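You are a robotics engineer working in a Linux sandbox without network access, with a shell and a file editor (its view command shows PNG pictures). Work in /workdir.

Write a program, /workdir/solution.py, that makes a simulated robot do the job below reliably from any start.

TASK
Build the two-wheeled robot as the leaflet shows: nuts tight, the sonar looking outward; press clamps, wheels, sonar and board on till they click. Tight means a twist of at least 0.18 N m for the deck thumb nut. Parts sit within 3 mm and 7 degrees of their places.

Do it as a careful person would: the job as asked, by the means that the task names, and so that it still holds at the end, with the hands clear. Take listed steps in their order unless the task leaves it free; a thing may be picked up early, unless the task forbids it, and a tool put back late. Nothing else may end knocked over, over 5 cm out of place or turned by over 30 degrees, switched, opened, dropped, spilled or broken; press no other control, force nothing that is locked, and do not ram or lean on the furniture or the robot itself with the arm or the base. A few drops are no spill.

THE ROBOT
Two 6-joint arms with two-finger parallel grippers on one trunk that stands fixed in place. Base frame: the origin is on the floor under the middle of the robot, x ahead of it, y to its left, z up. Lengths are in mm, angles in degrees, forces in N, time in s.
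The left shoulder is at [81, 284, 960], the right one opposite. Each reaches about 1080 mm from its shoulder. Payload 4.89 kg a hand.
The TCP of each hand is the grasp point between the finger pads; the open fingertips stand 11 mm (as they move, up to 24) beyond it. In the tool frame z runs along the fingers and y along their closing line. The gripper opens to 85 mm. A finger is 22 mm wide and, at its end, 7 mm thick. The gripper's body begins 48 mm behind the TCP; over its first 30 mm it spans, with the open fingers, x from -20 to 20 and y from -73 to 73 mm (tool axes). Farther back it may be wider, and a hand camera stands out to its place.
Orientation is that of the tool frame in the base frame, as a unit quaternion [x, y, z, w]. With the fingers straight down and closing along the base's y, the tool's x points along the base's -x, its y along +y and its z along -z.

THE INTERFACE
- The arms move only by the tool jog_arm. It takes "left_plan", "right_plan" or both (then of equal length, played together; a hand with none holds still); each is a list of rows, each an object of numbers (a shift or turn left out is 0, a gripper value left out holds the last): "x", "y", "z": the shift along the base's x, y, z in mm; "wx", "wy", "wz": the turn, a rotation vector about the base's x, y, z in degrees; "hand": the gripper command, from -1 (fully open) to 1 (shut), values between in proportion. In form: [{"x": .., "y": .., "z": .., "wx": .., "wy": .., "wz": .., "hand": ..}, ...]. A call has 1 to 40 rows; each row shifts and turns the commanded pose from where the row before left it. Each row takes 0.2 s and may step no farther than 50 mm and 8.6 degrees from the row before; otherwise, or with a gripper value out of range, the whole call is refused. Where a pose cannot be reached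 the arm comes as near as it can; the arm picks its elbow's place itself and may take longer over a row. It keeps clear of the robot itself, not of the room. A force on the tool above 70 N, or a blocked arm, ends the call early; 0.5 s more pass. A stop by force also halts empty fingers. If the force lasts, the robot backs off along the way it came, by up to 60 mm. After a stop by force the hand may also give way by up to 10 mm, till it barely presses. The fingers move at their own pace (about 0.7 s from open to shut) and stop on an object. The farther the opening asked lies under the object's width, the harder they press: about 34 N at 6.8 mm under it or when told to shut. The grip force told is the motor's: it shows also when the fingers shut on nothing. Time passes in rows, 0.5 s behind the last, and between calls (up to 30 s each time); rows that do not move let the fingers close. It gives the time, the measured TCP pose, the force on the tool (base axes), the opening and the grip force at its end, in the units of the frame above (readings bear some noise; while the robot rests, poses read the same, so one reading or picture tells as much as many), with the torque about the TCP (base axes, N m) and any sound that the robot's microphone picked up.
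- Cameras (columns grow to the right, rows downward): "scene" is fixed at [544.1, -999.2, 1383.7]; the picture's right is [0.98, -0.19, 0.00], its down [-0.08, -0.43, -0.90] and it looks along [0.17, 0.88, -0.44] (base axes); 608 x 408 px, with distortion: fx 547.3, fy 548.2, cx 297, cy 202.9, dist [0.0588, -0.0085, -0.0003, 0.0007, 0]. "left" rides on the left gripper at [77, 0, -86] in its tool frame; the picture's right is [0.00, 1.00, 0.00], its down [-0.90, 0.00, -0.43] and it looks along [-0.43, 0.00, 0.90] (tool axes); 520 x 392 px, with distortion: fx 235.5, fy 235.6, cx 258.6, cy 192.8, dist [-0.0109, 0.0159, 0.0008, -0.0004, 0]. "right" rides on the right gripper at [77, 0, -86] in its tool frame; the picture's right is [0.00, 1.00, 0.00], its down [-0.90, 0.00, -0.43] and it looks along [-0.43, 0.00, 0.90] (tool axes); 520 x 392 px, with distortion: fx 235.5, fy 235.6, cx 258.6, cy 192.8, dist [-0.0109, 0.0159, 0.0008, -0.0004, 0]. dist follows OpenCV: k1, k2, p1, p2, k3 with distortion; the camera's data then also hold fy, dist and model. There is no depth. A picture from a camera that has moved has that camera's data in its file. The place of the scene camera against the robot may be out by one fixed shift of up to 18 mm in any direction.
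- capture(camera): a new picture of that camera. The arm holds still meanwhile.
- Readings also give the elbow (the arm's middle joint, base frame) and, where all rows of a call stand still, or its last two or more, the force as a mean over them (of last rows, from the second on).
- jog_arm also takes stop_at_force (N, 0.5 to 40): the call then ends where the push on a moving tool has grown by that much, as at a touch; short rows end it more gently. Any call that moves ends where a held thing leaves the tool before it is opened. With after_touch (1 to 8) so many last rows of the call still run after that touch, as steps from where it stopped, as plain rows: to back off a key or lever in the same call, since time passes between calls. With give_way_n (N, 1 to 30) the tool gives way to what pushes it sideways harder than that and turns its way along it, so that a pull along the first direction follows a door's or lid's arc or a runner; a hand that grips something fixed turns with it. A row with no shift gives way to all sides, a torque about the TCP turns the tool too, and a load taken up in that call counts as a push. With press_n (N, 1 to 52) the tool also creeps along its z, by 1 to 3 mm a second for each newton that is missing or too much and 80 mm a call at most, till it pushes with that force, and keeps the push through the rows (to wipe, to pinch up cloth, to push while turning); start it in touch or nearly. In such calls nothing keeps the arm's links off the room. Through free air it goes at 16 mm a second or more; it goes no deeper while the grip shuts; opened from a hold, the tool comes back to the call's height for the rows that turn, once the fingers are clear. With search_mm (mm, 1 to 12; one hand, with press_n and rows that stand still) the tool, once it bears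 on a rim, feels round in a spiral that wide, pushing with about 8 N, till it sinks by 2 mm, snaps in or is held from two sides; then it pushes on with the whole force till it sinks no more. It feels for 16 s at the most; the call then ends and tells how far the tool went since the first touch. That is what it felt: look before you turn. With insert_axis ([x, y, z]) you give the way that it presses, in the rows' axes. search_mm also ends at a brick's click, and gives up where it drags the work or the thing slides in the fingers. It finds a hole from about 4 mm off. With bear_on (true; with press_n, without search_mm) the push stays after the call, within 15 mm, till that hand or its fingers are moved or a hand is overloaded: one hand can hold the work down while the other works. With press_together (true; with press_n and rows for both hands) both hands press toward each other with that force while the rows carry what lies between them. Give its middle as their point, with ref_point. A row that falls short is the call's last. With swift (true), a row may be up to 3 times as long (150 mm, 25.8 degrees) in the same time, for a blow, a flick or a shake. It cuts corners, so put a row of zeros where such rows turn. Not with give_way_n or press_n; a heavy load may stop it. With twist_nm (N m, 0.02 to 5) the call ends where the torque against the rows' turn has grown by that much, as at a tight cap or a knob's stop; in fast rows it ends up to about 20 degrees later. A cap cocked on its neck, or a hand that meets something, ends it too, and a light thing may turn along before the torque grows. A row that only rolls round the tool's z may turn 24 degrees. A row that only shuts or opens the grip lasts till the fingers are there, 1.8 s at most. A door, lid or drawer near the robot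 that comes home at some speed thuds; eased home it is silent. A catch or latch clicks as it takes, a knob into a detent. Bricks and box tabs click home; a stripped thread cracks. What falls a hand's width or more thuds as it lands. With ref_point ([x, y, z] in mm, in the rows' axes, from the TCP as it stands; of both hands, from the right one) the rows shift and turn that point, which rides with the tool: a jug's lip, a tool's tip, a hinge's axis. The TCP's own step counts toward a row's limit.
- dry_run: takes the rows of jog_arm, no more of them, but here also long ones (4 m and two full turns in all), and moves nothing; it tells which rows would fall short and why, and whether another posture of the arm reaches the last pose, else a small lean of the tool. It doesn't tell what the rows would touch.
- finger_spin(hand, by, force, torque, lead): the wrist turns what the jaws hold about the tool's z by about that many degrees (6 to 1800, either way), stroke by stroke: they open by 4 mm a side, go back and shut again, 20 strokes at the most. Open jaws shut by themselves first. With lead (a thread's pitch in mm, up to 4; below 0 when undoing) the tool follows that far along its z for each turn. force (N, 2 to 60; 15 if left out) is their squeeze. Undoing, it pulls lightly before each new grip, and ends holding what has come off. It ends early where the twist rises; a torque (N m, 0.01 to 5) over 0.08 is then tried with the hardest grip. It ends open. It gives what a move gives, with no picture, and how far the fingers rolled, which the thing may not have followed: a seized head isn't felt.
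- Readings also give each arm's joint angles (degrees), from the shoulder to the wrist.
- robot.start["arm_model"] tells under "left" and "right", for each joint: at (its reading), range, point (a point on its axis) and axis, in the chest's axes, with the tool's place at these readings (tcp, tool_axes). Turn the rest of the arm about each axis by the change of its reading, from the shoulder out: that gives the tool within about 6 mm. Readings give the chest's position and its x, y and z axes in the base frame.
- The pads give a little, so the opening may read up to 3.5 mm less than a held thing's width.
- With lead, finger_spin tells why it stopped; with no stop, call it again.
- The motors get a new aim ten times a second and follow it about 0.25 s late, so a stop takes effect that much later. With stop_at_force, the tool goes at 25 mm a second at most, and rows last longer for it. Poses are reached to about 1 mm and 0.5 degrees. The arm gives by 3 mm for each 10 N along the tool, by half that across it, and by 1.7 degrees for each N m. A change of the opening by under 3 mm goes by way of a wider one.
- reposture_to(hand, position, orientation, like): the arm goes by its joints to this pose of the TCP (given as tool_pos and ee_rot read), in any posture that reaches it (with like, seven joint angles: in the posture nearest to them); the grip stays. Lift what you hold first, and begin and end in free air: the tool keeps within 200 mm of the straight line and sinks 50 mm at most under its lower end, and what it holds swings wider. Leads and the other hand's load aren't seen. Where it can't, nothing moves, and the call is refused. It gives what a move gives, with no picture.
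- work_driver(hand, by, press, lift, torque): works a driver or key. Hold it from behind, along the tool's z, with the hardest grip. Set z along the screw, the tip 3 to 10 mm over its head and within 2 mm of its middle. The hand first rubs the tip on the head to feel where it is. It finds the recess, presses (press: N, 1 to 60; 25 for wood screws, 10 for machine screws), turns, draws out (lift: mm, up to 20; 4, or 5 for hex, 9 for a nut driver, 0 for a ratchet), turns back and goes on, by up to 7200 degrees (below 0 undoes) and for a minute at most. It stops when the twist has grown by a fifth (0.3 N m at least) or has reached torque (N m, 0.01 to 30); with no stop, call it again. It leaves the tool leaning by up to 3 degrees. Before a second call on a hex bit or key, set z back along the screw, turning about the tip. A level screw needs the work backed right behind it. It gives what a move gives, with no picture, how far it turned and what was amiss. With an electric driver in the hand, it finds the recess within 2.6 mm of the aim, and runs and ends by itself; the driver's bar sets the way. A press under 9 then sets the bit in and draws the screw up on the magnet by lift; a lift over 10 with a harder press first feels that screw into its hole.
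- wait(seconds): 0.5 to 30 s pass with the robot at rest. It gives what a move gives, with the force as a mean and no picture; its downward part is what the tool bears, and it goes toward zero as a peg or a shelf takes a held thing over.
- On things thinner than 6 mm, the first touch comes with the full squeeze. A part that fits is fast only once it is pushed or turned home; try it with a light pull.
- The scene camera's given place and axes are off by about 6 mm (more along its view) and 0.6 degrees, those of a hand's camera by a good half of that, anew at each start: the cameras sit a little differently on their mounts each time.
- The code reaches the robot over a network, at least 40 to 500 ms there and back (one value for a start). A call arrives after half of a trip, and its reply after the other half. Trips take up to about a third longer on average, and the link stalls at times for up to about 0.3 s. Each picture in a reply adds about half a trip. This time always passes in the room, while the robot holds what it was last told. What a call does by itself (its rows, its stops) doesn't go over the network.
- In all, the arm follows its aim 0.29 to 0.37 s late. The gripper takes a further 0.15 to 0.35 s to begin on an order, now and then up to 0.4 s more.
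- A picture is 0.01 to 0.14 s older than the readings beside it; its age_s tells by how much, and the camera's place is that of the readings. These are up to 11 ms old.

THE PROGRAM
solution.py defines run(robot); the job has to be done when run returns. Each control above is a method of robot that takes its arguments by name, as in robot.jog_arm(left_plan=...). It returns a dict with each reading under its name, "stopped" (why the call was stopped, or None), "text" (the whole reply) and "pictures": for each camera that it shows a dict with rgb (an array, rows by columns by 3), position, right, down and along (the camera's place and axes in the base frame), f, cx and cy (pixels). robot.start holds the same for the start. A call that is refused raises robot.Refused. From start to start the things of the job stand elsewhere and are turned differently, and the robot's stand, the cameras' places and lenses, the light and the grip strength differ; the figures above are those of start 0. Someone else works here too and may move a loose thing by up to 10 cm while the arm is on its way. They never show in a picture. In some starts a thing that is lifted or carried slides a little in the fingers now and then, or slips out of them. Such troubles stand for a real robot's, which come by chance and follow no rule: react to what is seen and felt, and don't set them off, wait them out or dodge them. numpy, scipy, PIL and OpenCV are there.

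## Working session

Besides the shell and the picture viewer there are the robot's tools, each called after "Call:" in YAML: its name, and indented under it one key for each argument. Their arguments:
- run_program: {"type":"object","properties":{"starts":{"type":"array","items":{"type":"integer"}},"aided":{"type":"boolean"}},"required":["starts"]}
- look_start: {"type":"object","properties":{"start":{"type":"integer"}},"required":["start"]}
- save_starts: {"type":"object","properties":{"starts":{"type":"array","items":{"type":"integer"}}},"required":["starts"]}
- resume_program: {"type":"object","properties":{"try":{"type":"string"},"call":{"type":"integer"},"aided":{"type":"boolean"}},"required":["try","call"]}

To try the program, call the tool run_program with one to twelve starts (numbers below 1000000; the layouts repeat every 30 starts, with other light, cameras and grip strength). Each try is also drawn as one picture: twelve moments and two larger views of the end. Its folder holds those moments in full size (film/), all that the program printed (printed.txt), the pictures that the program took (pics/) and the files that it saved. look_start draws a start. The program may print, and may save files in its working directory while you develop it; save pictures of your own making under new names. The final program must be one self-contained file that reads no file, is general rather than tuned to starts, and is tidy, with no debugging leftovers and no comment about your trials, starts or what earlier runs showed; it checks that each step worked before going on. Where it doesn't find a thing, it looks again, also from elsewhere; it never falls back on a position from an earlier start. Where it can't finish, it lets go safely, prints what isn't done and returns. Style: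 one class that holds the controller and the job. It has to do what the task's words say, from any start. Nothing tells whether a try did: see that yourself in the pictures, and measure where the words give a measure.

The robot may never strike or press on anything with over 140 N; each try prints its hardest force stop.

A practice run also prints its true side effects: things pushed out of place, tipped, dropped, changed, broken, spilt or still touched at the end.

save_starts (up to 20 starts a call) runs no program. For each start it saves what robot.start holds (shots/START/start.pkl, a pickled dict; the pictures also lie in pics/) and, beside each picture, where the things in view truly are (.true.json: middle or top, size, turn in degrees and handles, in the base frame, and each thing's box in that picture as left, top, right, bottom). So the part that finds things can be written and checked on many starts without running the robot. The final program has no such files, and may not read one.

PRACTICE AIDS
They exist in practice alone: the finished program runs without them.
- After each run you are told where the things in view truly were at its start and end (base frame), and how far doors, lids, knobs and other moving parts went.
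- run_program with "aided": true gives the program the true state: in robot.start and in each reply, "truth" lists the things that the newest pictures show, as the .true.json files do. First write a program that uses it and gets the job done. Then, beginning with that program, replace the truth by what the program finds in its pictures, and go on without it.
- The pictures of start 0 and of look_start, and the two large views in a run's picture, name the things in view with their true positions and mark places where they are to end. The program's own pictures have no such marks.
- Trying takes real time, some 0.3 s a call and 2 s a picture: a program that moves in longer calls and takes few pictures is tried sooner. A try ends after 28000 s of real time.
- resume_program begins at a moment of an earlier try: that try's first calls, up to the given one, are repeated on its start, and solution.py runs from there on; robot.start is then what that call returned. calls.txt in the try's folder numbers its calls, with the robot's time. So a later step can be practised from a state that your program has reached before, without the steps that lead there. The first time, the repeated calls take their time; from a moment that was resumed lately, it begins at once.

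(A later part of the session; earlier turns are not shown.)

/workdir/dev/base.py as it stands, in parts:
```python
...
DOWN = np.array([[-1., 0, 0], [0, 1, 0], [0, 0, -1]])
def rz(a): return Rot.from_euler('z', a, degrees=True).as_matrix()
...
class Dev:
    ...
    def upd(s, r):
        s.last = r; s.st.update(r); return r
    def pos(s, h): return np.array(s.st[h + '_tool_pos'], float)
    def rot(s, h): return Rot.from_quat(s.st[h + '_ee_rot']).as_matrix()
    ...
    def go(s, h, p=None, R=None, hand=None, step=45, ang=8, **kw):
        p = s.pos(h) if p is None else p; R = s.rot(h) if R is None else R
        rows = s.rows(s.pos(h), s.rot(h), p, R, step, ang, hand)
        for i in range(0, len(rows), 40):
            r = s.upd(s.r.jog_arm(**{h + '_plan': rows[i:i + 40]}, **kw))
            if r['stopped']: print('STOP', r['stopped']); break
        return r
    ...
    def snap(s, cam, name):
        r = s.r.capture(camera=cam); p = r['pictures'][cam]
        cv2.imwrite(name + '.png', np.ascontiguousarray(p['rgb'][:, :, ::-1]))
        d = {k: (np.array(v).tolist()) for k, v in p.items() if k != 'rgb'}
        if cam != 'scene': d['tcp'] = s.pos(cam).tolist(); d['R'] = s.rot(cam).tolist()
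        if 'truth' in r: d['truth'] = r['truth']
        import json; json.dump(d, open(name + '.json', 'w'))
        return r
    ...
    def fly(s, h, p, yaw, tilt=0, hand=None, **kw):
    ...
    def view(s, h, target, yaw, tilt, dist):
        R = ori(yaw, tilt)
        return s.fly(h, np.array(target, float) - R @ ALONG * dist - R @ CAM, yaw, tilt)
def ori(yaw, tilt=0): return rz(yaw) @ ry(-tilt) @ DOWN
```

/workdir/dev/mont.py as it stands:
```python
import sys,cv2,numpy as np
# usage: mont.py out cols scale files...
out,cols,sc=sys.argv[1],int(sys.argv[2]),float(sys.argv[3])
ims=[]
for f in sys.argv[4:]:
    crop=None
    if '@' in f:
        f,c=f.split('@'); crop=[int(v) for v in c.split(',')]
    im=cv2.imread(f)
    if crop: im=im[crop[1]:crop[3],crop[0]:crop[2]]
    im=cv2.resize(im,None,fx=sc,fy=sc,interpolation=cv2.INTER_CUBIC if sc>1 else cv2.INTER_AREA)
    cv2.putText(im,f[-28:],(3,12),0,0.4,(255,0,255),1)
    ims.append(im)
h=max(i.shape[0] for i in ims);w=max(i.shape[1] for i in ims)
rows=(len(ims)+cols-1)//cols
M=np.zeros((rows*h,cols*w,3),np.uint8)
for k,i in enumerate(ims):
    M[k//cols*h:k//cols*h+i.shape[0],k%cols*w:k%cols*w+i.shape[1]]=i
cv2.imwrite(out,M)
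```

View /tmp/a.png

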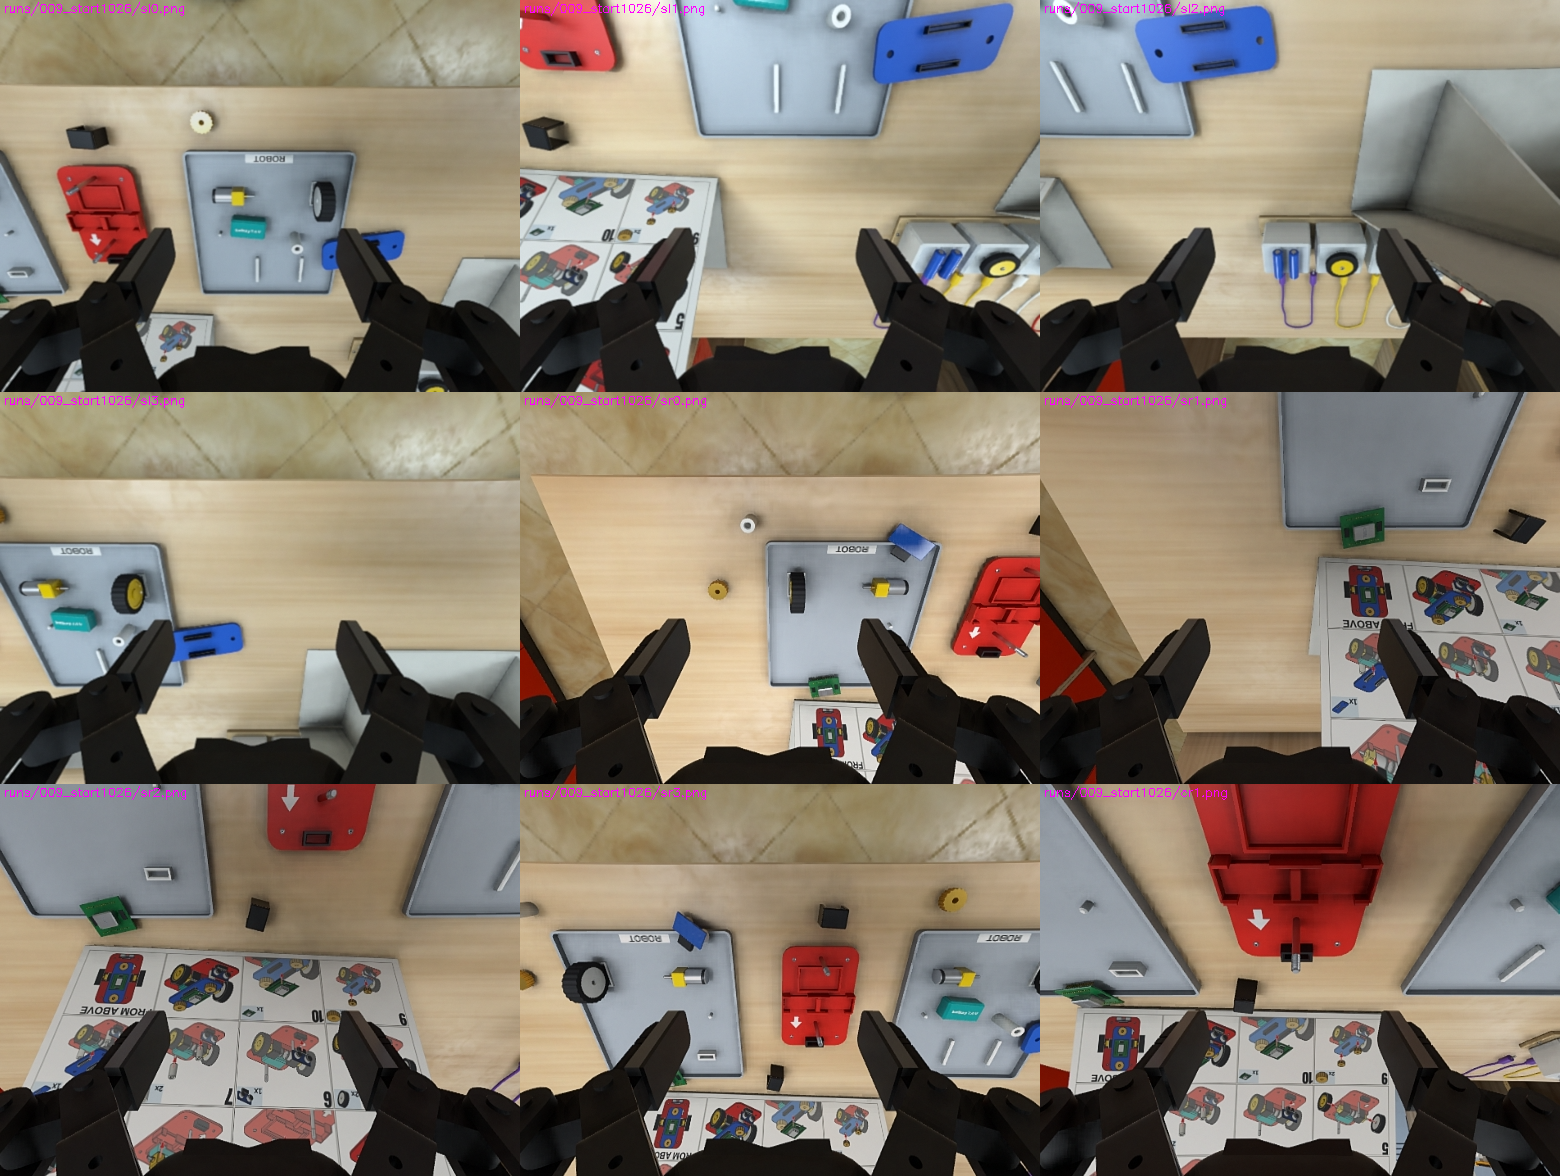

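```bash
cd /workdir; cp solution.py dev/survey_script.py; cat > dev/xl.py <<'E'
def tip(w): return 11 + np.sqrt(57.5**2 - (w/2 - 5.7)**2) - 44
def hv(w): return float(np.clip(1 - w/42.5, -1, 1))
class X(Dev):
    def say(s, h, tag=''):
        r = s.last; e = Rot.from_matrix(s.rot(h) @ DOWN.T).as_euler('xyz', degrees=True)
        extra = {k: v for k, v in r.items() if not k.startswith(('left_', 'right_', 'chest')) and k not in ('t', 'text', 'pictures', 'truth', 'stopped', 'arm_model')}
        print(tag, 't%.0f' % s.st['t'], s.pos(h).tolist(), np.round(e, 1).tolist(), 'F', s.st[h + '_ft_force'], 'T', s.st[h + '_wrist_torque'], 'w', s.st[h + '_width'], s.st[h + '_finger_force'], r.get('stopped') or '', extra or '')
    def jog(s, h, rows, **kw): return s.upd(s.r.jog_arm(**{h + '_plan': rows}, **kw))
    def to(s, h, p, yaw, tilt=0, w=None):
        s.fly(h, p, yaw, tilt, None if w is None else hv(w))
        for _ in range(3):
            if np.linalg.norm(s.pos(h) - p) < .45: break
            s.go(h, p, ori(yaw, tilt))
    def grip(s, h, w=0): s.jog(h, [{'hand': hv(w)}])
    def up(s, h, z=900):
        p = s.pos(h); p[2] = z; s.go(h, p)
    def tr(s, cam, name, near=None, tag=None):
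        s.n += 1
        r = s.snap(cam, tag or f'p{s.n:02d}{cam[0]}')
        L = [t for t in r['truth'] if name in t['name']]
        if near is not None: L.sort(key=lambda t: np.linalg.norm(np.array(t['centre'][:2]) - near[:2]))
        if L: print('   truth', name, L[0]['centre'], L[0]['yaw'], L[0]['tilt'], L[0]['foot_top_z'])
        else: print('   truth', name, 'not in view'); return None
        return L[0]
    def pick(s, h, xy, ztip, yaw, w, wo, tilt=0):
        z = ori(yaw, tilt)[:, 2]
        p = np.r_[xy[:2], ztip] - z * tip(w)
        s.to(h, np.r_[p[:2] - z[:2] * 40, 900], yaw, tilt, wo); s.to(h, p - z * 40, yaw, tilt); s.to(h, p, yaw, tilt); s.say(h, 'at'); s.grip(h); s.say(h, 'grip')
        g = s.pos(h); s.up(h); return g
    def down(s, h, d, f, step=2., v=(0, 0, -1), **kw):
        n = int(np.ceil(d / step)); v = np.array(v) * d / n
        s.jog(h, [dict(x=float(v[0]), y=float(v[1]), z=float(v[2]))] * n, stop_at_force=f, **kw); s.say(h, f'down{f}')
    def park(s, h):
        s.up(h, 930); s.fly(h, [560, 330 if h == 'left' else -430, 930], 0, 0)
    def watch(s, h, c, yaw, tilt=25, d=190): s.up(h, 930); s.view(h, c, yaw, tilt, d)
E
cat > dev/x1.py <<'E'
def run(robot):
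    d = X(robot); C = np.array([664., -83, 740])
    d.park('right')
    h = 'left'
    d.fly(h, [640, 150, 930], 0, 0)
    t = d.tr(h, 'battery'); b = np.array(t['centre'])
    g = d.pick(h, b, b[2] - 3, t['yaw'] - 90, 50, 66)
    t = d.tr(h, 'battery'); off = d.pos(h) - t['centre']; print('off', off, g - b)
    seat = C + [-35, 0, 22]
    d.to(h, np.r_[seat[:2], 900], 0); d.to(h, seat + off + [0, 0, 10], 0); d.tr(h, 'battery')
    d.down(h, 14, 6); print(d.last['text']); d.tr(h, 'battery'); d.grip(h, 60); d.up(h); d.tr(h, 'battery'); d.tr(h, 'chassis')
    for h, sgn, near in (('left', 1, [625, 98]), ('right', -1, [625, -258])):
        d.fly(h, [near[0], near[1], 900], 0, 0)
        t = d.tr(h, 'motor', np.array(near)); m = np.array(t['centre']); yaw = t['yaw'] + 90
        ax = rz(yaw) @ [0, sgn, 0]
        gy = yaw - sgn * 90
        g = d.pick(h, m + ax * 3, m[2] - 1, gy, 20, 36)
        t = d.tr(h, 'drive motor', d.pos(h)); 
        seat = C + [0, sgn * 31, 26]; off = np.array([0, 3 * sgn, g[2] - m[2]])
        d.to(h, np.r_[(seat + off)[:2], 900], -sgn * 90); d.to(h, seat + off + [0, 0, 14], -sgn * 90); d.tr(h, 'drive motor', d.pos(h))
        d.down(h, 18, 6); d.tr(h, 'drive motor', d.pos(h)); d.grip(h, 30); d.up(h, 850); d.tr(h, 'drive motor', d.pos(h)); d.tr(h, 'chassis')
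        d.park(h)
E
cat dev/base.py dev/xl.py dev/x1.py > solution.py
```

```text
(no output)
```

Call:
run_program:
  starts: [1026]
  aided: true

```text
start 1026: the program ran to its end; ended at 98 s after 89 calls; force stops 0; side effects: none; picture: runs/010_start1026/film.png
truly, at the start (base frame, mm): robot chassis middle [664.0, -83.0, 770.0], turned 90.0 degrees; drive motor middle [625.0, 98.0, 754.0], turned -93.0 degrees; deck pillar middle [697.0, 186.0, 760.0], turned -112.0 degrees; drive motor middle [625.0, -258.0, 754.0], turned -88.0 degrees; deck pillar middle [541.0, -432.0, 756.0], turned 82.0 degrees; battery pack middle [675.0, 117.0, 754.0], turned 85.0 degrees; top deck middle [720.0, 293.0, 753.0], turned 6.0 degrees; motor clamp middle [810.0, -142.0, 754.0], turned -105.0 degrees; motor clamp middle [547.0, -73.0, 754.0], turned -4.0 degrees; drive wheel middle [625.0, 215.0, 770.0], turned 71.0 degrees; drive wheel middle [625.0, -375.0, 770.0], turned 69.0 degrees; deck thumb nut middle [529.0, 64.0, 747.0], turned -144.0 degrees; deck thumb nut middle [632.0, -480.0, 747.0], turned -172.0 degrees; control board middle [814.0, -321.0, 753.0], turned 12.0 degrees; sonar head middle [568.0, -242.0, 755.0], turned -120.0 degrees; first robot tray middle [690.0, 145.0, 747.0], turned -90.0 degrees
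truly, at the end (base frame, mm): robot chassis middle [664.0, -84.0, 770.0], turned 90.0 degrees; drive motor middle [664.0, -52.0, 766.0], turned -94.0 degrees; deck pillar middle [697.0, 186.0, 760.0], turned -112.0 degrees; drive motor middle [664.0, -115.0, 769.0], turned 90.0 degrees; deck pillar middle [541.0, -432.0, 756.0], turned 82.0 degrees; battery pack middle [630.0, -85.0, 762.0], turned 90.0 degrees; top deck middle [720.0, 293.0, 753.0], turned 6.0 degrees; motor clamp middle [810.0, -142.0, 754.0], turned -105.0 degrees; motor clamp middle [547.0, -73.0, 754.0], turned -4.0 degrees; drive wheel middle [625.0, 215.0, 770.0], turned 70.0 degrees; drive wheel middle [625.0, -375.0, 770.0], turned 70.0 degrees; deck thumb nut middle [529.0, 64.0, 747.0], turned -144.0 degrees; deck thumb nut middle [632.0, -480.0, 747.0], turned -172.0 degrees; control board middle [814.0, -321.0, 753.0], turned 12.0 degrees; sonar head middle [568.0, -242.0, 755.0], turned -120.0 degrees; second robot tray middle [690.0, -305.0, 747.0], turned -90.0 degrees
664.0, -84.0, 770.0] 90.0 0 [740.0, 800.0]
   truth motor [625.0, 98.0, 754.0] -92.0 90 [744.0, 764.0]
at t41 [624.7, 100.9, 777.0] [0.1, 0.1, -91.9] F [0.1, 0.1, 0.3] T [-0.04, 0.0, 0.01] w 35.8 0.1  {"left joints allow a turn about the tool's z of": [100.0, -250.0]}
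grip t42 [624.3, 101.9, 777.2] [0.1, 0.1, -91.9] F [0.4, 0.7, 0.7] T [0.01, -0.04, 0.01] w 19.7 44.9  {"left joints allow a turn about the tool's z of": [100.0, -250.0]}
   truth drive motor [622.0, 97.0, 877.0] -34.0 90 [867.0, 888.0]
   truth drive motor [664.0, -53.0, 780.0] 8.0 90 [770.0, 790.0]
down6 t52 [664.1, -48.5, 789.5] [-0.2, 0.0, -89.9] F [-0.3, -0.6, -0.1] T [0.03, -0.01, -0.03] w 19.7 44.7 stopped in row 9 (left hand): the force on the tool changed by as much as was asked; the commanded pose now lies on the row's line, as far along as the tool got {"left joints allow a turn about the tool's z of": [110.0, -230.0], 'stopped in row 9 (left hand)': "the force on the tool changed by as much as was asked; the commanded pose now lies on the row's line, as far along as the tool got"}
   truth drive motor [664.0, -52.0, 766.0] 6.0 90 [756.0, 777.0]
   truth drive motor [664.0, -52.0, 766.0] -94.0 90 [756.0, 776.0]
   truth chassis [664.0, -84.0, 770.0] 90.0 0 [740.0, 800.0]
   truth motor [625.0, -258.0, 754.0] -88.0 90 [744.0, 764.0]
at t76 [625.3, -260.5, 777.0] [-0.4, 0.2, 91.9] F [-0.4, 0.1, 0.9] T [-0.01, -0.02, 0.01] w 36.0 0.1  {"right joints allow a turn about the tool's z of": [260.0, -80.0]}
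grip t78 [625.2, -260.5, 777.1] [-0.4, 0.2, 91.9] F [0.2, -0.2, -0.1] T [0.0, 0.03, -0.03] w 20.2 45.1  {"right joints allow a turn about the tool's z of": [260.0, -80.0]}
   truth drive motor [625.0, -261.0, 875.0] 0.0 90 [865.0, 885.0]
   truth drive motor [664.0, -114.0, 781.0] 168.0 90 [771.0, 791.0]
down6 t90 [664.3, -115.9, 795.9] [0.2, 0.1, 90.0] F [-0.6, -0.3, 1.3] T [0.05, 0.0, 0.01] w 20.2 44.8 stopped in row 8 (right hand): the force on the tool changed by as much as was asked; the commanded pose now lies on the row's line, as far along as the tool got {"right joints allow a turn about the tool's z of": [250.0, -100.0], 'stopped in row 8 (right hand)': "the force on the tool changed by as much as was asked; the commanded pose now lies on the row's line, as far along as the tool got"}
   truth drive motor [664.0, -114.0, 773.0] 145.0 90 [763.0, 783.0]
   truth drive motor [664.0, -115.0, 769.0] 90.0 100 [754.0, 783.0]
   truth chassis [664.0, -84.0, 770.0] 90.0 0 [740.0, 800.0]
```

```bash
cd /workdir; cut -c1-260 runs/010_start1026/printed.txt | head -14; ls runs/010_start1026; python dev/mont.py /tmp/a.png 3 1 runs/010_start1026/p{03,04,05,09,10,11,15,16,17}?.png
```

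```text
   truth battery [675.0, 117.0, 754.0] 85.0 0 [744.0, 764.0]
at t13 [675.3, 116.9, 772.4] [0.1, 0.2, -5.0] F [0.5, -0.2, -0.3] T [0.0, -0.03, 0.01] w 66.4 0.1  {"left joints allow a turn about the tool's z of": [180.0, -160.0]}
grip t16 [675.4, 116.9, 772.6] [0.2, 0.2, -5.0] F [0.3, -0.7, -0.8] T [0.01, 0.02, -0.02] w 50.1 44.4  {"left joints allow a turn about the tool's z of": [180.0, -160.0]}
   truth battery [676.0, 117.0, 882.0] 85.0 0 [872.0, 892.0]
off [ 0.8  0.  18.1] [ 0.4 -0.1 18.6]
   truth battery [629.0, -83.0, 771.0] 90.0 0 [761.0, 781.0]
down6 t25 [630.1, -84.1, 780.8] [-0.1, -0.1, 0.1] F [-0.4, -1.0, 1.8] T [0.03, -0.01, 0.05] w 50.1 43.9 stopped in row 7 (left hand): the force on the tool changed by as much as was asked; the commanded pose now lies on the row's line, as far along as the tool
t: 24.6
left_tool_pos: [630.1, -84.1, 780.8]
left_ee_rot: [-0.001, 1.0, -0.001, 0.001]
left_ft_force: [-0.4, -1.0, 1.8]
left_wrist_torque: [0.03, -0.01, 0.05]
left_width: 50.1
left_finger_force: 43.9
calls.txt
film
film.png
p01l.json
p01l.png
p02l.json
p02l.png
p03l.json
p03l.png
p04l.json
p04l.png
p05l.json
p05l.png
p06l.json
p06l.png
p07l.json
p07l.png
p08l.json
p08l.png
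p09l.json
p09l.png
p10l.json
p10l.png
p11l.json
p11l.png
p12l.json
p12l.png
p13r.json
p13r.png
p14r.json
p14r.png
p15r.json
p15r.png
p16r.json
p16r.png
p17r.json
p17r.png
p18r.json
p18r.png
pics
printed.txt
solution.py
```

View /tmp/a.png

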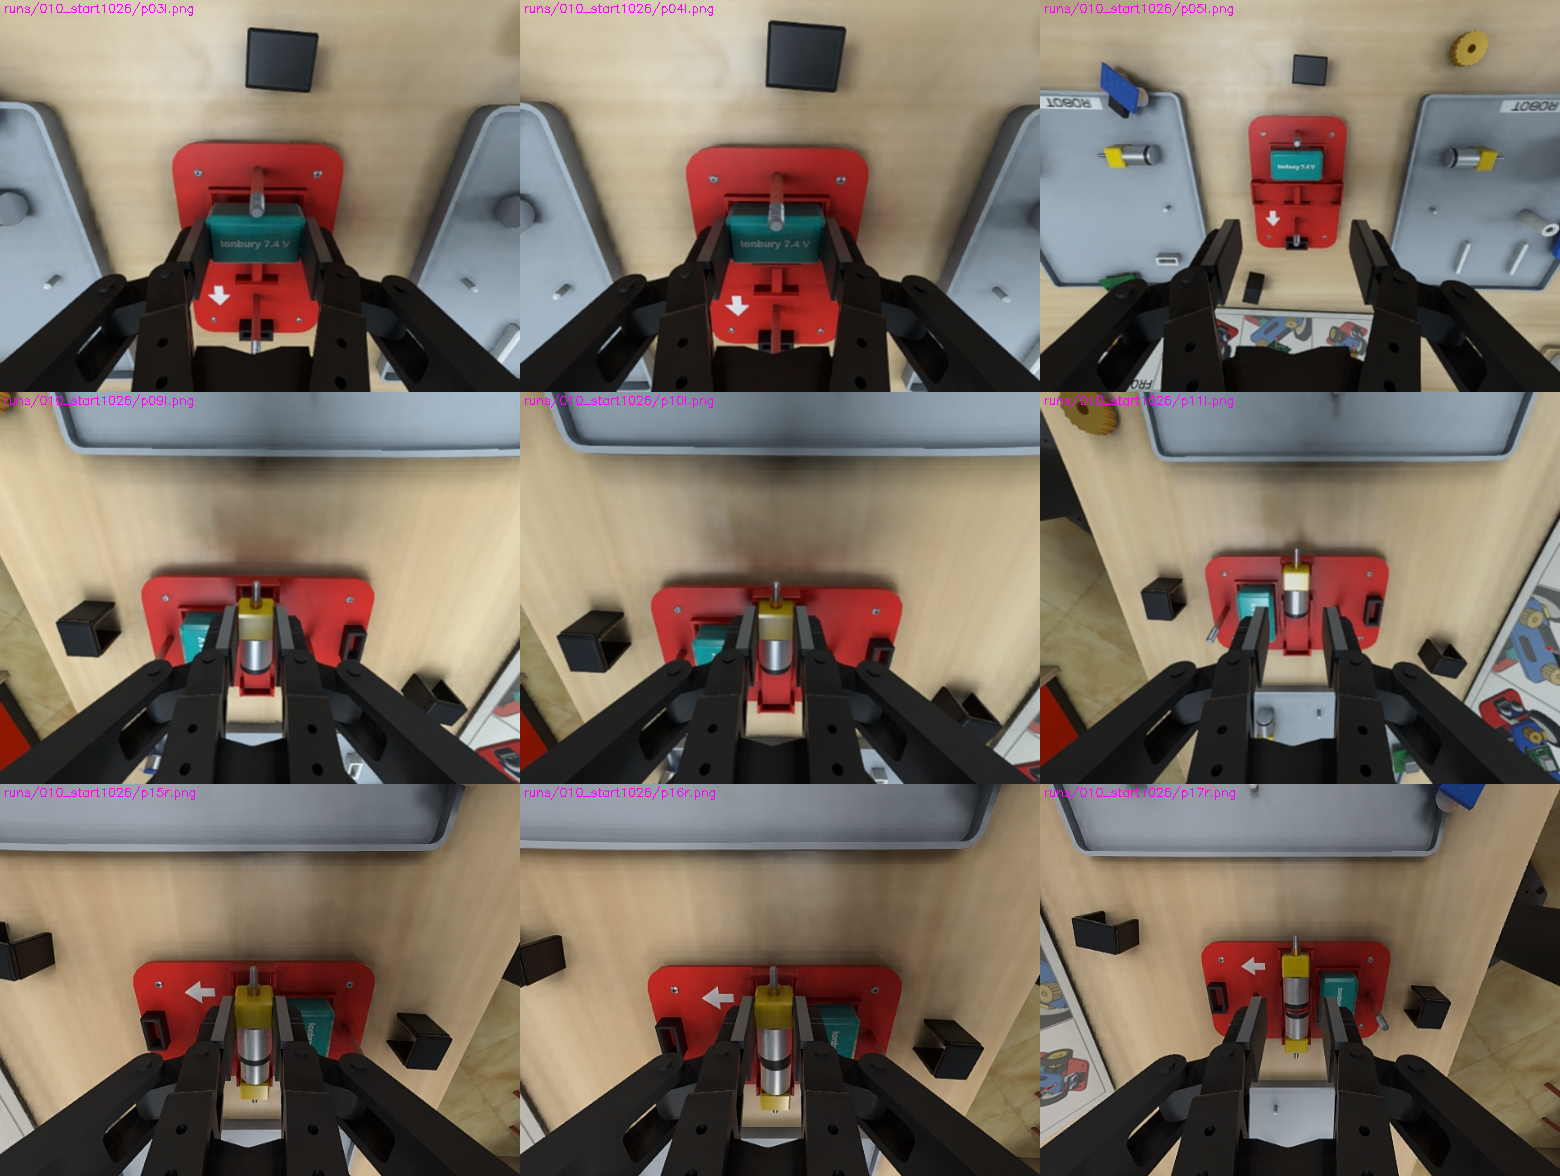

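```bash
cd /workdir; tail -22 runs/010_start1026/calls.txt | cut -c1-200; sed -n 14,40p runs/010_start1026/printed.txt | cut -c1-200
python - <<E
import re
s=open('dev/xl.py').read()
s=s.replace("not k.startswith(('left_', 'right_', 'chest'))","not k.startswith(('left', 'right', 'chest', 'stopped'))").replace("r.get('stopped') or ''","(r.get('stopped') or '')[:60]")
open('dev/xl.py','w').write(s)
E
```

```text
68 74.9 s jog_arm
69 75.9 s jog_arm
70 77.5 s jog_arm
71 78.9 s jog_arm
72 79.0 s capture
73 80.6 s jog_arm
74 81.6 s jog_arm
75 82.6 s jog_arm
76 83.6 s jog_arm
77 84.9 s jog_arm
78 85.9 s jog_arm
79 86.9 s jog_arm
80 87.9 s jog_arm
81 88.0 s capture
82 90.2 s jog_arm
83 90.3 s capture
84 91.7 s jog_arm
85 92.9 s jog_arm
86 93.0 s capture
87 93.1 s capture
88 94.5 s jog_arm
89 97.8 s jog_arm
left_finger_force: 43.9
left_joint angles: [31.3, 49.1, 0.0, 74.2, 123.4, 90.0, 31.5]
left_elbow: [330.8, 249.1, 1238.9]
right_tool_pos: [560.6, -431.7, 929.3]
right_ee_rot: [0.0, 1.0, -0.001, 0.0]
right_ft_force: [0.0, -0.2, 0.0]
right_wrist_torque: [0.0, 0.03, 0.01]
right_width: 85.2
right_finger_force: 0.1
right_joint angles: [-16.8, 7.0, 0.0, 115.5, 122.5, 90.1, -16.9]
right_elbow: [108.5, -428.1, 1382.6]
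left joints allow a turn about the tool's z of: [200.0, -140.0]
chest position: [0.1, -0.0, 960.1]
chest axes: [[1.0, 0.0, 0.0], [0.0, 1.0, 0.0], [0.0, 0.0, 1.0]]
stopped in row 7 (left hand): the force on the tool changed by as much as was asked; the commanded pose now lies on the row's line, as far along as the tool got
   truth battery [630.0, -84.0, 762.0] 90.0 0 [752.0, 772.0]
   truth battery [630.0, -84.0, 762.0] 90.0 0 [752.0, 772.0]
   truth chassis [664.0, -84.0, 770.0] 90.0 0 [740.0, 800.0]
   truth motor [625.0, 98.0, 754.0] -92.0 90 [744.0, 764.0]
at t41 [624.7, 100.9, 777.0] [0.1, 0.1, -91.9] F [0.1, 0.1, 0.3] T [-0.04, 0.0, 0.01] w 35.8 0.1  {"left joints allow a turn about the tool's z of": [100.0, -250.0]}
grip t42 [624.3, 101.9, 777.2] [0.1, 0.1, -91.9] F [0.4, 0.7, 0.7] T [0.01, -0.04, 0.01] w 19.7 44.9  {"left joints allow a turn about the tool's z of": [100.0, -250.0]}
   truth drive motor [622.0, 97.0, 877.0] -34.0 90 [867.0, 888.0]
   truth drive motor [664.0, -53.0, 780.0] 8.0 90 [770.0, 790.0]
down6 t52 [664.1, -48.5, 789.5] [-0.2, 0.0, -89.9] F [-0.3, -0.6, -0.1] T [0.03, -0.01, -0.03] w 19.7 44.7 stopped in row 9 (left hand): the force on the tool changed by as much as was asked; the comm
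   truth drive motor [664.0, -52.0, 766.0] 6.0 90 [756.0, 777.0]
   truth drive motor [664.0, -52.0, 766.0] -94.0 90 [756.0, 776.0]
   truth chassis [664.0, -84.0, 770.0] 90.0 0 [740.0, 800.0]
```

```bash
cd /workdir; cat > dev/x2.py <<'E'
def tail(d): print('   |', ' / '.join(l for l in d.last['text'].split('\n') if not l.startswith(('left', 'right', 'chest', 't:')))[:500])
def run(robot):
    d = X(robot); C = np.array([664., -84, 740]); h = 'right'
    d.go(h, d.pos(h) + [0, -.7, 0]); d.down(h, 18, 4); d.tr(h, 'drive motor', d.pos(h))
    d.jog(h, [{}] * 3, press_n=10, search_mm=3); d.say(h, 'search'); tail(d); d.tr(h, 'drive motor', d.pos(h))
    d.grip(h, 30); d.up(h, 850); d.tr(h, 'drive motor', d.pos(h)); d.tr(h, 'chassis')
    for sgn, near in ((1, [547, -73]), (-1, [810, -142])):
        d.fly(h, [near[0], near[1], 900], 0, 0)
        t = d.tr(h, 'clamp', np.array(near)); m = np.array(t['centre']); yaw = t['yaw'] % 180
        yaw = yaw - 180 if yaw > 120 else yaw
        g = d.pick(h, m, 762, yaw, 28, 42); d.tr(h, 'clamp', d.pos(h))
        p = np.r_[C[:2] + [0, sgn * 26], g[2] + 12]
        d.to(h, np.r_[p[:2], 880], 90); d.to(h, p + [0, 0, 26], 90); d.tr(h, 'clamp', d.pos(h))
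        d.down(h, 30, 4); tail(d); d.tr(h, 'clamp', d.pos(h))
        for f in (10, 20, 30):
            d.down(h, 8, f, 1); tail(d); d.tr(h, 'clamp', d.pos(h))
            if 'click' in d.last['text']: break
        d.grip(h, 36); d.up(h, 850); d.tr(h, 'clamp', d.pos(h)); d.tr(h, 'chassis')
E
cat dev/base.py dev/xl.py dev/x2.py > solution.py
```

```text
(no output)
```

Call:
resume_program:
  try: "010_start1026"
  call: 81
  aided: true

```text
start 1026: the program ran to its end; ended at 194 s after 81 calls; force stops 0; side effects: none; picture: runs/011_start1026/film.png
truly, at the start (base frame, mm): robot chassis middle [664.0, -83.0, 770.0], turned 90.0 degrees; drive motor middle [625.0, 98.0, 754.0], turned -93.0 degrees; deck pillar middle [697.0, 186.0, 760.0], turned -112.0 degrees; drive motor middle [625.0, -258.0, 754.0], turned -88.0 degrees; deck pillar middle [541.0, -432.0, 756.0], turned 82.0 degrees; battery pack middle [675.0, 117.0, 754.0], turned 85.0 degrees; top deck middle [720.0, 293.0, 753.0], turned 6.0 degrees; motor clamp middle [810.0, -142.0, 754.0], turned -105.0 degrees; motor clamp middle [547.0, -73.0, 754.0], turned -4.0 degrees; drive wheel middle [625.0, 215.0, 770.0], turned 71.0 degrees; drive wheel middle [625.0, -375.0, 770.0], turned 69.0 degrees; deck thumb nut middle [529.0, 64.0, 747.0], turned -144.0 degrees; deck thumb nut middle [632.0, -480.0, 747.0], turned -172.0 degrees; control board middle [814.0, -321.0, 753.0], turned 12.0 degrees; sonar head middle [568.0, -242.0, 755.0], turned -120.0 degrees; first robot tray middle [690.0, 145.0, 747.0], turned -90.0 degrees
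truly, at the end (base frame, mm): robot chassis middle [661.0, -84.0, 770.0], turned 88.0 degrees; drive motor middle [662.0, -51.0, 766.0], turned -94.0 degrees; deck pillar middle [697.0, 186.0, 760.0], turned -112.0 degrees; drive motor middle [660.0, -116.0, 766.0], turned -11.0 degrees; deck pillar middle [541.0, -432.0, 756.0], turned 82.0 degrees; battery pack middle [626.0, -83.0, 762.0], turned 87.0 degrees; top deck middle [720.0, 293.0, 753.0], turned 6.0 degrees; motor clamp middle [689.0, -104.0, 768.0], turned -42.0 degrees; motor clamp middle [662.0, -61.0, 772.0], turned 88.0 degrees; drive wheel middle [625.0, 215.0, 770.0], turned 70.0 degrees; drive wheel middle [625.0, -375.0, 770.0], turned 70.0 degrees; deck thumb nut middle [529.0, 64.0, 747.0], turned -144.0 degrees; deck thumb nut middle [632.0, -480.0, 747.0], turned -172.0 degrees; control board middle [814.0, -321.0, 753.0], turned 12.0 degrees; sonar head middle [568.0, -242.0, 755.0], turned -120.0 degrees; second robot tray middle [690.0, -305.0, 747.0], turned -90.0 degrees
-57.7, 822.2] [-0.2, 0.2, 90.2] F [0.2, 0.2, 2.3] T [0.03, 0.04, -0.03] w 28.3 44.8 stopped in row 8 (right hand): the force on the tool changed 
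   | stopped in row 8 (right hand): the force on the tool changed by as much as was asked; the commanded pose now lies on the row's line, as far along as the tool got
   truth clamp [665.0, -58.0, 791.0] 91.0 1 [776.0, 805.0]
down20 t148 [664.9, -57.5, 821.7] [0.0, 0.0, 90.3] F [-1.6, -1.2, 16.6] T [0.06, 0.32, 0.02] w 28.3 44.8  
   | 
   truth clamp [665.0, -58.0, 790.0] 91.0 0 [776.0, 805.0]
down30 t150 [664.3, -56.7, 817.8] [0.2, -0.2, 90.3] F [-3.0, -1.8, 26.1] T [0.12, 0.54, 0.07] w 28.7 45.2  
   | 
   truth clamp [663.0, -57.0, 788.0] 90.0 6 [772.0, 804.0]
   truth clamp [662.0, -61.0, 772.0] 88.0 28 [754.0, 790.0]
   truth chassis [661.0, -84.0, 770.0] 88.0 0 [740.0, 800.0]
   truth clamp [810.0, -142.0, 754.0] -105.0 0 [740.0, 769.0]
at t172 [810.9, -141.8, 786.4] [-0.1, -0.2, 75.1] F [0.2, 0.1, -0.5] T [0.01, -0.01, 0.0] w 42.3 0.1  
grip t174 [810.6, -141.3, 786.4] [-0.3, -0.0, 75.0] F [-0.9, -0.8, 1.1] T [-0.01, -0.01, -0.02] w 28.4 45.4  
   truth clamp [810.0, -142.0, 867.0] -105.0 0 [852.0, 881.0]
   truth clamp [663.0, -111.0, 792.0] -91.0 0 [778.0, 807.0]
down4 t183 [663.2, -110.3, 822.8] [0.4, -0.1, 89.9] F [0.3, 0.1, 1.2] T [0.02, 0.01, 0.01] w 28.4 44.6 stopped in row 3 (right hand): the force on the tool changed 
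   | stopped in row 3 (right hand): the force on the tool changed by as much as was asked; the commanded pose now lies on the row's line, as far along as the tool got
   truth clamp [663.0, -111.0, 791.0] -91.0 0 [776.0, 805.0]
down10 t186 [663.2, -110.3, 822.7] [0.4, 0.1, 89.8] F [-0.7, 0.1, 1.2] T [-0.04, 0.01, 0.01] w 28.4 44.4 stopped in row 7 (right hand): the force on the tool changed 
   | stopped in row 7 (right hand): the force on the tool changed by as much as was asked; the commanded pose now lies on the row's line, as far along as the tool got
   truth clamp [663.0, -111.0, 791.0] -91.0 0 [776.0, 805.0]
down20 t188 [664.1, -110.3, 822.2] [0.8, 0.0, 89.8] F [-4.8, 0.0, 16.8] T [-0.12, 0.37, -0.03] w 28.4 45.3  
   | 
   truth clamp [664.0, -111.0, 790.0] -91.0 1 [776.0, 805.0]
down30 t191 [664.5, -110.0, 821.7] [0.6, 0.1, 89.8] F [-2.5, -1.6, 34.8] T [-0.31, 0.61, -0.04] w 28.4 45.0  
   | 
   truth clamp [664.0, -111.0, 790.0] -91.0 1 [775.0, 804.0]
   truth clamp [689.0, -104.0, 768.0] -42.0 99 [752.0, 785.0]
   truth chassis [661.0, -84.0, 770.0] 88.0 0 [740.0, 800.0]
```

```bash
cd /workdir; cut -c1-330 runs/011_start1026/printed.txt | head -17; python dev/mont.py /tmp/a.png 3 2 runs/011_start1026/p{02,03,07,08,11,12}?.png@130,130,390,330
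```

```text
down4 t92 [664.3, -116.8, 789.6] [0.1, 0.2, 89.8] F [-0.1, -0.2, 0.2] T [-0.01, -0.03, 0.01] w 19.9 44.7 stopped in row 9 (right hand): the force on the tool changed 
   truth drive motor [664.0, -115.0, 766.0] 173.0 90 [756.0, 776.0]
search t110 [661.5, -117.6, 789.5] [-0.2, -0.0, 89.4] F [1.4, -2.6, 7.2] T [-0.17, -0.02, 0.02] w 19.9 44.9  {'the right tool went since the first touch': [-2.8, -0.8, 0.0]}
   | the right tool went since the first touch: [-2.8, -0.8, 0.0]
   truth drive motor [662.0, -116.0, 766.0] 54.0 90 [756.0, 776.0]
   truth drive motor [659.0, -116.0, 766.0] 9.0 90 [756.0, 776.0]
   truth chassis [661.0, -84.0, 770.0] 88.0 0 [740.0, 800.0]
   truth clamp [547.0, -73.0, 754.0] -4.0 0 [740.0, 769.0]
at t127 [547.1, -73.0, 785.8] [0.2, -0.2, -3.7] F [0.6, 0.2, -0.6] T [0.01, 0.01, 0.01] w 41.8 0.0  
grip t129 [547.1, -73.0, 785.8] [0.2, -0.2, -3.6] F [0.5, 0.2, 0.6] T [-0.04, 0.01, -0.03] w 28.3 44.6  
   truth clamp [547.0, -75.0, 867.0] -3.0 0 [853.0, 882.0]
   truth clamp [664.0, -59.0, 792.0] 91.0 1 [778.0, 807.0]
down4 t143 [664.0, -58.2, 822.1] [-0.2, 0.2, 90.2] F [0.0, 0.4, 0.0] T [0.01, -0.03, 0.01] w 28.3 44.4 stopped in row 4 (right hand): the force on the tool changed 
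   | stopped in row 4 (right hand): the force on the tool changed by as much as was asked; the commanded pose now lies on the row's line, as far along as the tool got
   truth clamp [664.0, -59.0, 791.0] 91.0 1 [776.0, 805.0]
down10 t145 [664.4, -57.7, 822.2] [-0.2, 0.2, 90.2] F [0.2, 0.2, 2.3] T [0.03, 0.04, -0.03] w 28.3 44.8 stopped in row 8 (right hand): the force on the tool changed 
   | stopped in row 8 (right hand): the force on the tool changed by as much as was asked; the commanded pose now lies on the row's line, as far along as the tool got[ WARN:0@0.016] global loadsave.cpp:275 findDecoder imread_('runs/011_start1026/p02?.png'): can't open/read file: check file path/integrity
Traceback (most recent call last):
  File "/workdir/dev/mont.py", line 10, in <module>
    if crop: im=im[crop[1]:crop[3],crop[0]:crop[2]]
                ~~^^^^^^^^^^^^^^^^^^^^^^^^^^^^^^^^^
TypeError: 'NoneType' object is not subscriptable
```

View /tmp/a.png

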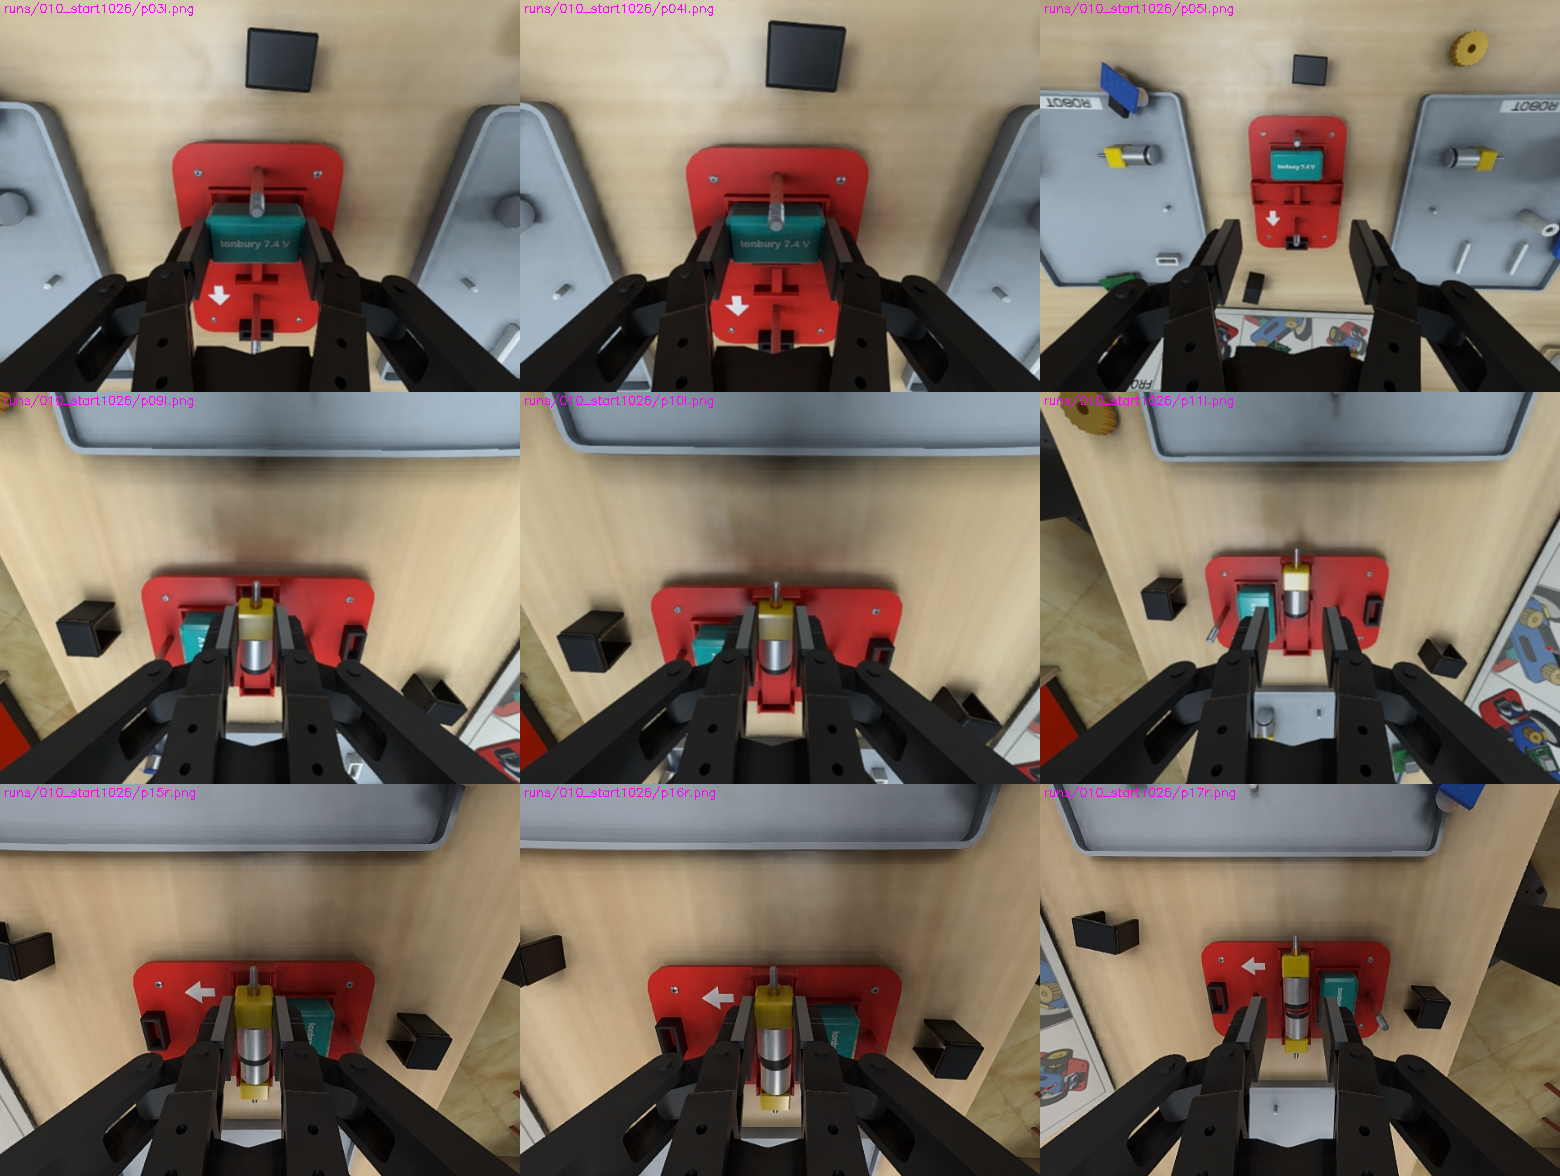

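```bash
cd /workdir; sed -i 's/^    im=cv2.imread(f)/    import glob; f=glob.glob(f)[0]; im=cv2.imread(f)/' dev/mont.py; cat >> dev/xl.py <<'E'
def tail(d):
    t = ' / '.join(l for l in d.last['text'].split('\n') if not l.startswith(('left', 'right', 'chest', 't:', 'stopped in row')))[:500]
    if t: print('   |', t)
E
cat > dev/x2.py <<'E'
def run(robot):
    d = X(robot); C = np.array([664., -83.7, 740]); h = 'right'
    d.go(h, d.pos(h) + [0, -.7, 0]); d.down(h, 18, 4); d.tr(h, 'drive motor', d.pos(h))
    d.grip(h, 30); d.up(h, 850); d.tr(h, 'drive motor', d.pos(h)); d.tr(h, 'chassis')
    for sgn, near in ((1, [547, -73]), (-1, [810, -142])):
        d.fly(h, [near[0], near[1], 900], 0, 0)
        t = d.tr(h, 'clamp', np.array(near)); m = np.array(t['centre']); yaw = t['yaw'] % 180
        yaw = yaw - 180 if yaw > 120 else yaw
        g = d.pick(h, m, 762, yaw, 28, 42); d.tr(h, 'clamp', d.pos(h))
        p = np.r_[C[:2] + [0, sgn * 26], g[2] + 12]
        d.to(h, np.r_[p[:2], 880], 90); d.to(h, p + [0, 0, 26], 90); d.tr(h, 'clamp', d.pos(h))
        d.down(h, 30, 4); tail(d); d.tr(h, 'clamp', d.pos(h))
        for f in (10, 20, 30):
            d.down(h, 8, f, 1); tail(d); d.tr(h, 'clamp', d.pos(h))
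            if 'click' in d.last['text']: break
        d.grip(h, 36); d.up(h, 850); d.tr(h, 'clamp', d.pos(h)); d.tr(h, 'chassis')
E
cat dev/base.py dev/xl.py dev/x2.py > solution.py
```

```text
(no output)
```

Call:
resume_program:
  try: "010_start1026"
  call: 81
  aided: true

```text
start 1026: the program ran to its end; ended at 184 s after 83 calls; force stops 0; side effects: none; picture: runs/012_start1026/film.png
truly, at the start (base frame, mm): robot chassis middle [664.0, -83.0, 770.0], turned 90.0 degrees; drive motor middle [625.0, 98.0, 754.0], turned -93.0 degrees; deck pillar middle [697.0, 186.0, 760.0], turned -112.0 degrees; drive motor middle [625.0, -258.0, 754.0], turned -88.0 degrees; deck pillar middle [541.0, -432.0, 756.0], turned 82.0 degrees; battery pack middle [675.0, 117.0, 754.0], turned 85.0 degrees; top deck middle [720.0, 293.0, 753.0], turned 6.0 degrees; motor clamp middle [810.0, -142.0, 754.0], turned -105.0 degrees; motor clamp middle [547.0, -73.0, 754.0], turned -4.0 degrees; drive wheel middle [625.0, 215.0, 770.0], turned 71.0 degrees; drive wheel middle [625.0, -375.0, 770.0], turned 69.0 degrees; deck thumb nut middle [529.0, 64.0, 747.0], turned -144.0 degrees; deck thumb nut middle [632.0, -480.0, 747.0], turned -172.0 degrees; control board middle [814.0, -321.0, 753.0], turned 12.0 degrees; sonar head middle [568.0, -242.0, 755.0], turned -120.0 degrees; first robot tray middle [690.0, 145.0, 747.0], turned -90.0 degrees
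truly, at the end (base frame, mm): robot chassis middle [665.0, -84.0, 770.0], turned 90.0 degrees; drive motor middle [665.0, -52.0, 766.0], turned -38.0 degrees; deck pillar middle [697.0, 186.0, 760.0], turned -112.0 degrees; drive motor middle [666.0, -116.0, 766.0], turned -87.0 degrees; deck pillar middle [541.0, -432.0, 756.0], turned 82.0 degrees; battery pack middle [630.0, -84.0, 762.0], turned 90.0 degrees; top deck middle [720.0, 293.0, 753.0], turned 6.0 degrees; motor clamp middle [665.0, -110.0, 767.0], turned -90.0 degrees; motor clamp middle [665.0, -55.0, 772.0], turned 91.0 degrees; drive wheel middle [625.0, 215.0, 770.0], turned 70.0 degrees; drive wheel middle [625.0, -375.0, 770.0], turned 70.0 degrees; deck thumb nut middle [529.0, 64.0, 747.0], turned -144.0 degrees; deck thumb nut middle [632.0, -480.0, 747.0], turned -172.0 degrees; control board middle [814.0, -321.0, 753.0], turned 12.0 degrees; sonar head middle [568.0, -242.0, 755.0], turned -120.0 degrees; second robot tray middle [690.0, -305.0, 747.0], turned -90.0 degrees
 [-0.1, 0.1, -3.9] F [0.4, 0.2, 0.5] T [-0.02, 0.01, -0.03] w 28.2 44.4  
   truth clamp [545.0, -73.0, 867.0] -4.0 0 [853.0, 882.0]
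   truth clamp [663.0, -59.0, 792.0] 90.0 0 [777.0, 806.0]
down4 t128 [663.8, -58.1, 810.7] [-0.2, 0.1, 89.8] F [0.4, 0.0, 1.0] T [-0.01, -0.04, 0.0] w 28.2 45.1 stopped in row 10 (right hand): the force on the tool change 
   truth clamp [664.0, -59.0, 778.0] 90.0 0 [764.0, 793.0]
down10 t130 [664.0, -57.9, 810.7] [-0.2, 0.1, 89.8] F [0.7, -0.8, 1.4] T [-0.06, 0.01, -0.02] w 28.2 44.8 stopped in row 8 (right hand): the force on the tool changed 
   truth clamp [664.0, -59.0, 778.0] 90.0 0 [764.0, 793.0]
down20 t133 [664.3, -57.5, 810.3] [-0.3, 0.5, 90.0] F [-3.1, -1.0, 17.1] T [-0.22, 0.21, 0.02] w 28.2 45.3  
   truth clamp [664.0, -59.0, 778.0] 90.0 0 [763.0, 792.0]
down30 t135 [665.3, -57.1, 809.4] [-0.2, 0.5, 90.2] F [-4.0, 0.2, 32.6] T [-0.36, 0.5, 0.13] w 28.2 45.2  
   truth clamp [665.0, -59.0, 777.0] 90.0 2 [762.0, 792.0]
   truth clamp [664.0, -54.0, 772.0] 90.0 28 [754.0, 790.0]
   truth chassis [663.0, -83.0, 770.0] 90.0 0 [740.0, 800.0]
   truth clamp [810.0, -142.0, 754.0] -105.0 0 [740.0, 769.0]
at t157 [809.3, -142.3, 786.5] [0.1, -0.1, 74.6] F [-0.4, -0.4, 0.4] T [0.01, 0.02, 0.0] w 42.8 0.0  
grip t159 [809.2, -142.3, 786.6] [0.1, -0.1, 74.6] F [0.1, -0.6, 0.6] T [0.01, 0.01, 0.01] w 28.6 44.9  
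   truth clamp [810.0, -143.0, 868.0] -105.0 0 [854.0, 882.0]
   truth clamp [665.0, -110.0, 792.0] -90.0 0 [778.0, 806.0]
down4 t173 [665.0, -110.0, 798.8] [0.2, -0.0, 90.2] F [-0.2, 0.1, 0.7] T [0.01, 0.04, 0.02] w 28.6 44.9 stopped in row 15 (right hand): the force on the tool change {'heard': 'snap'}
   | heard: snap
   truth clamp [665.0, -110.0, 767.0] -90.0 0 [752.0, 781.0]
down10 t176 [665.0, -110.0, 798.8] [0.2, -0.0, 90.2] F [0.6, 0.6, -0.2] T [0.01, 0.02, -0.04] w 28.6 44.7 stopped in row 8 (right hand): the force on the tool changed 
   truth clamp [665.0, -110.0, 767.0] -90.0 0 [752.0, 781.0]
down20 t178 [665.0, -110.0, 798.8] [0.0, 0.0, 90.2] F [0.0, 0.5, 0.9] T [0.01, 0.0, -0.04] w 28.6 44.4 stopped in row 8 (right hand): the force on the tool changed 
   truth clamp [665.0, -110.0, 767.0] -90.0 0 [752.0, 781.0]
down30 t181 [665.3, -110.3, 798.8] [0.2, -0.0, 90.2] F [-3.0, -0.9, 15.2] T [-0.05, 0.17, -0.04] w 28.6 44.9  
   truth clamp [665.0, -110.0, 766.0] -90.0 0 [752.0, 781.0]
   truth clamp [665.0, -110.0, 767.0] -90.0 0 [752.0, 781.0]
   truth chassis [665.0, -84.0, 770.0] 90.0 0 [740.0, 800.0]
```

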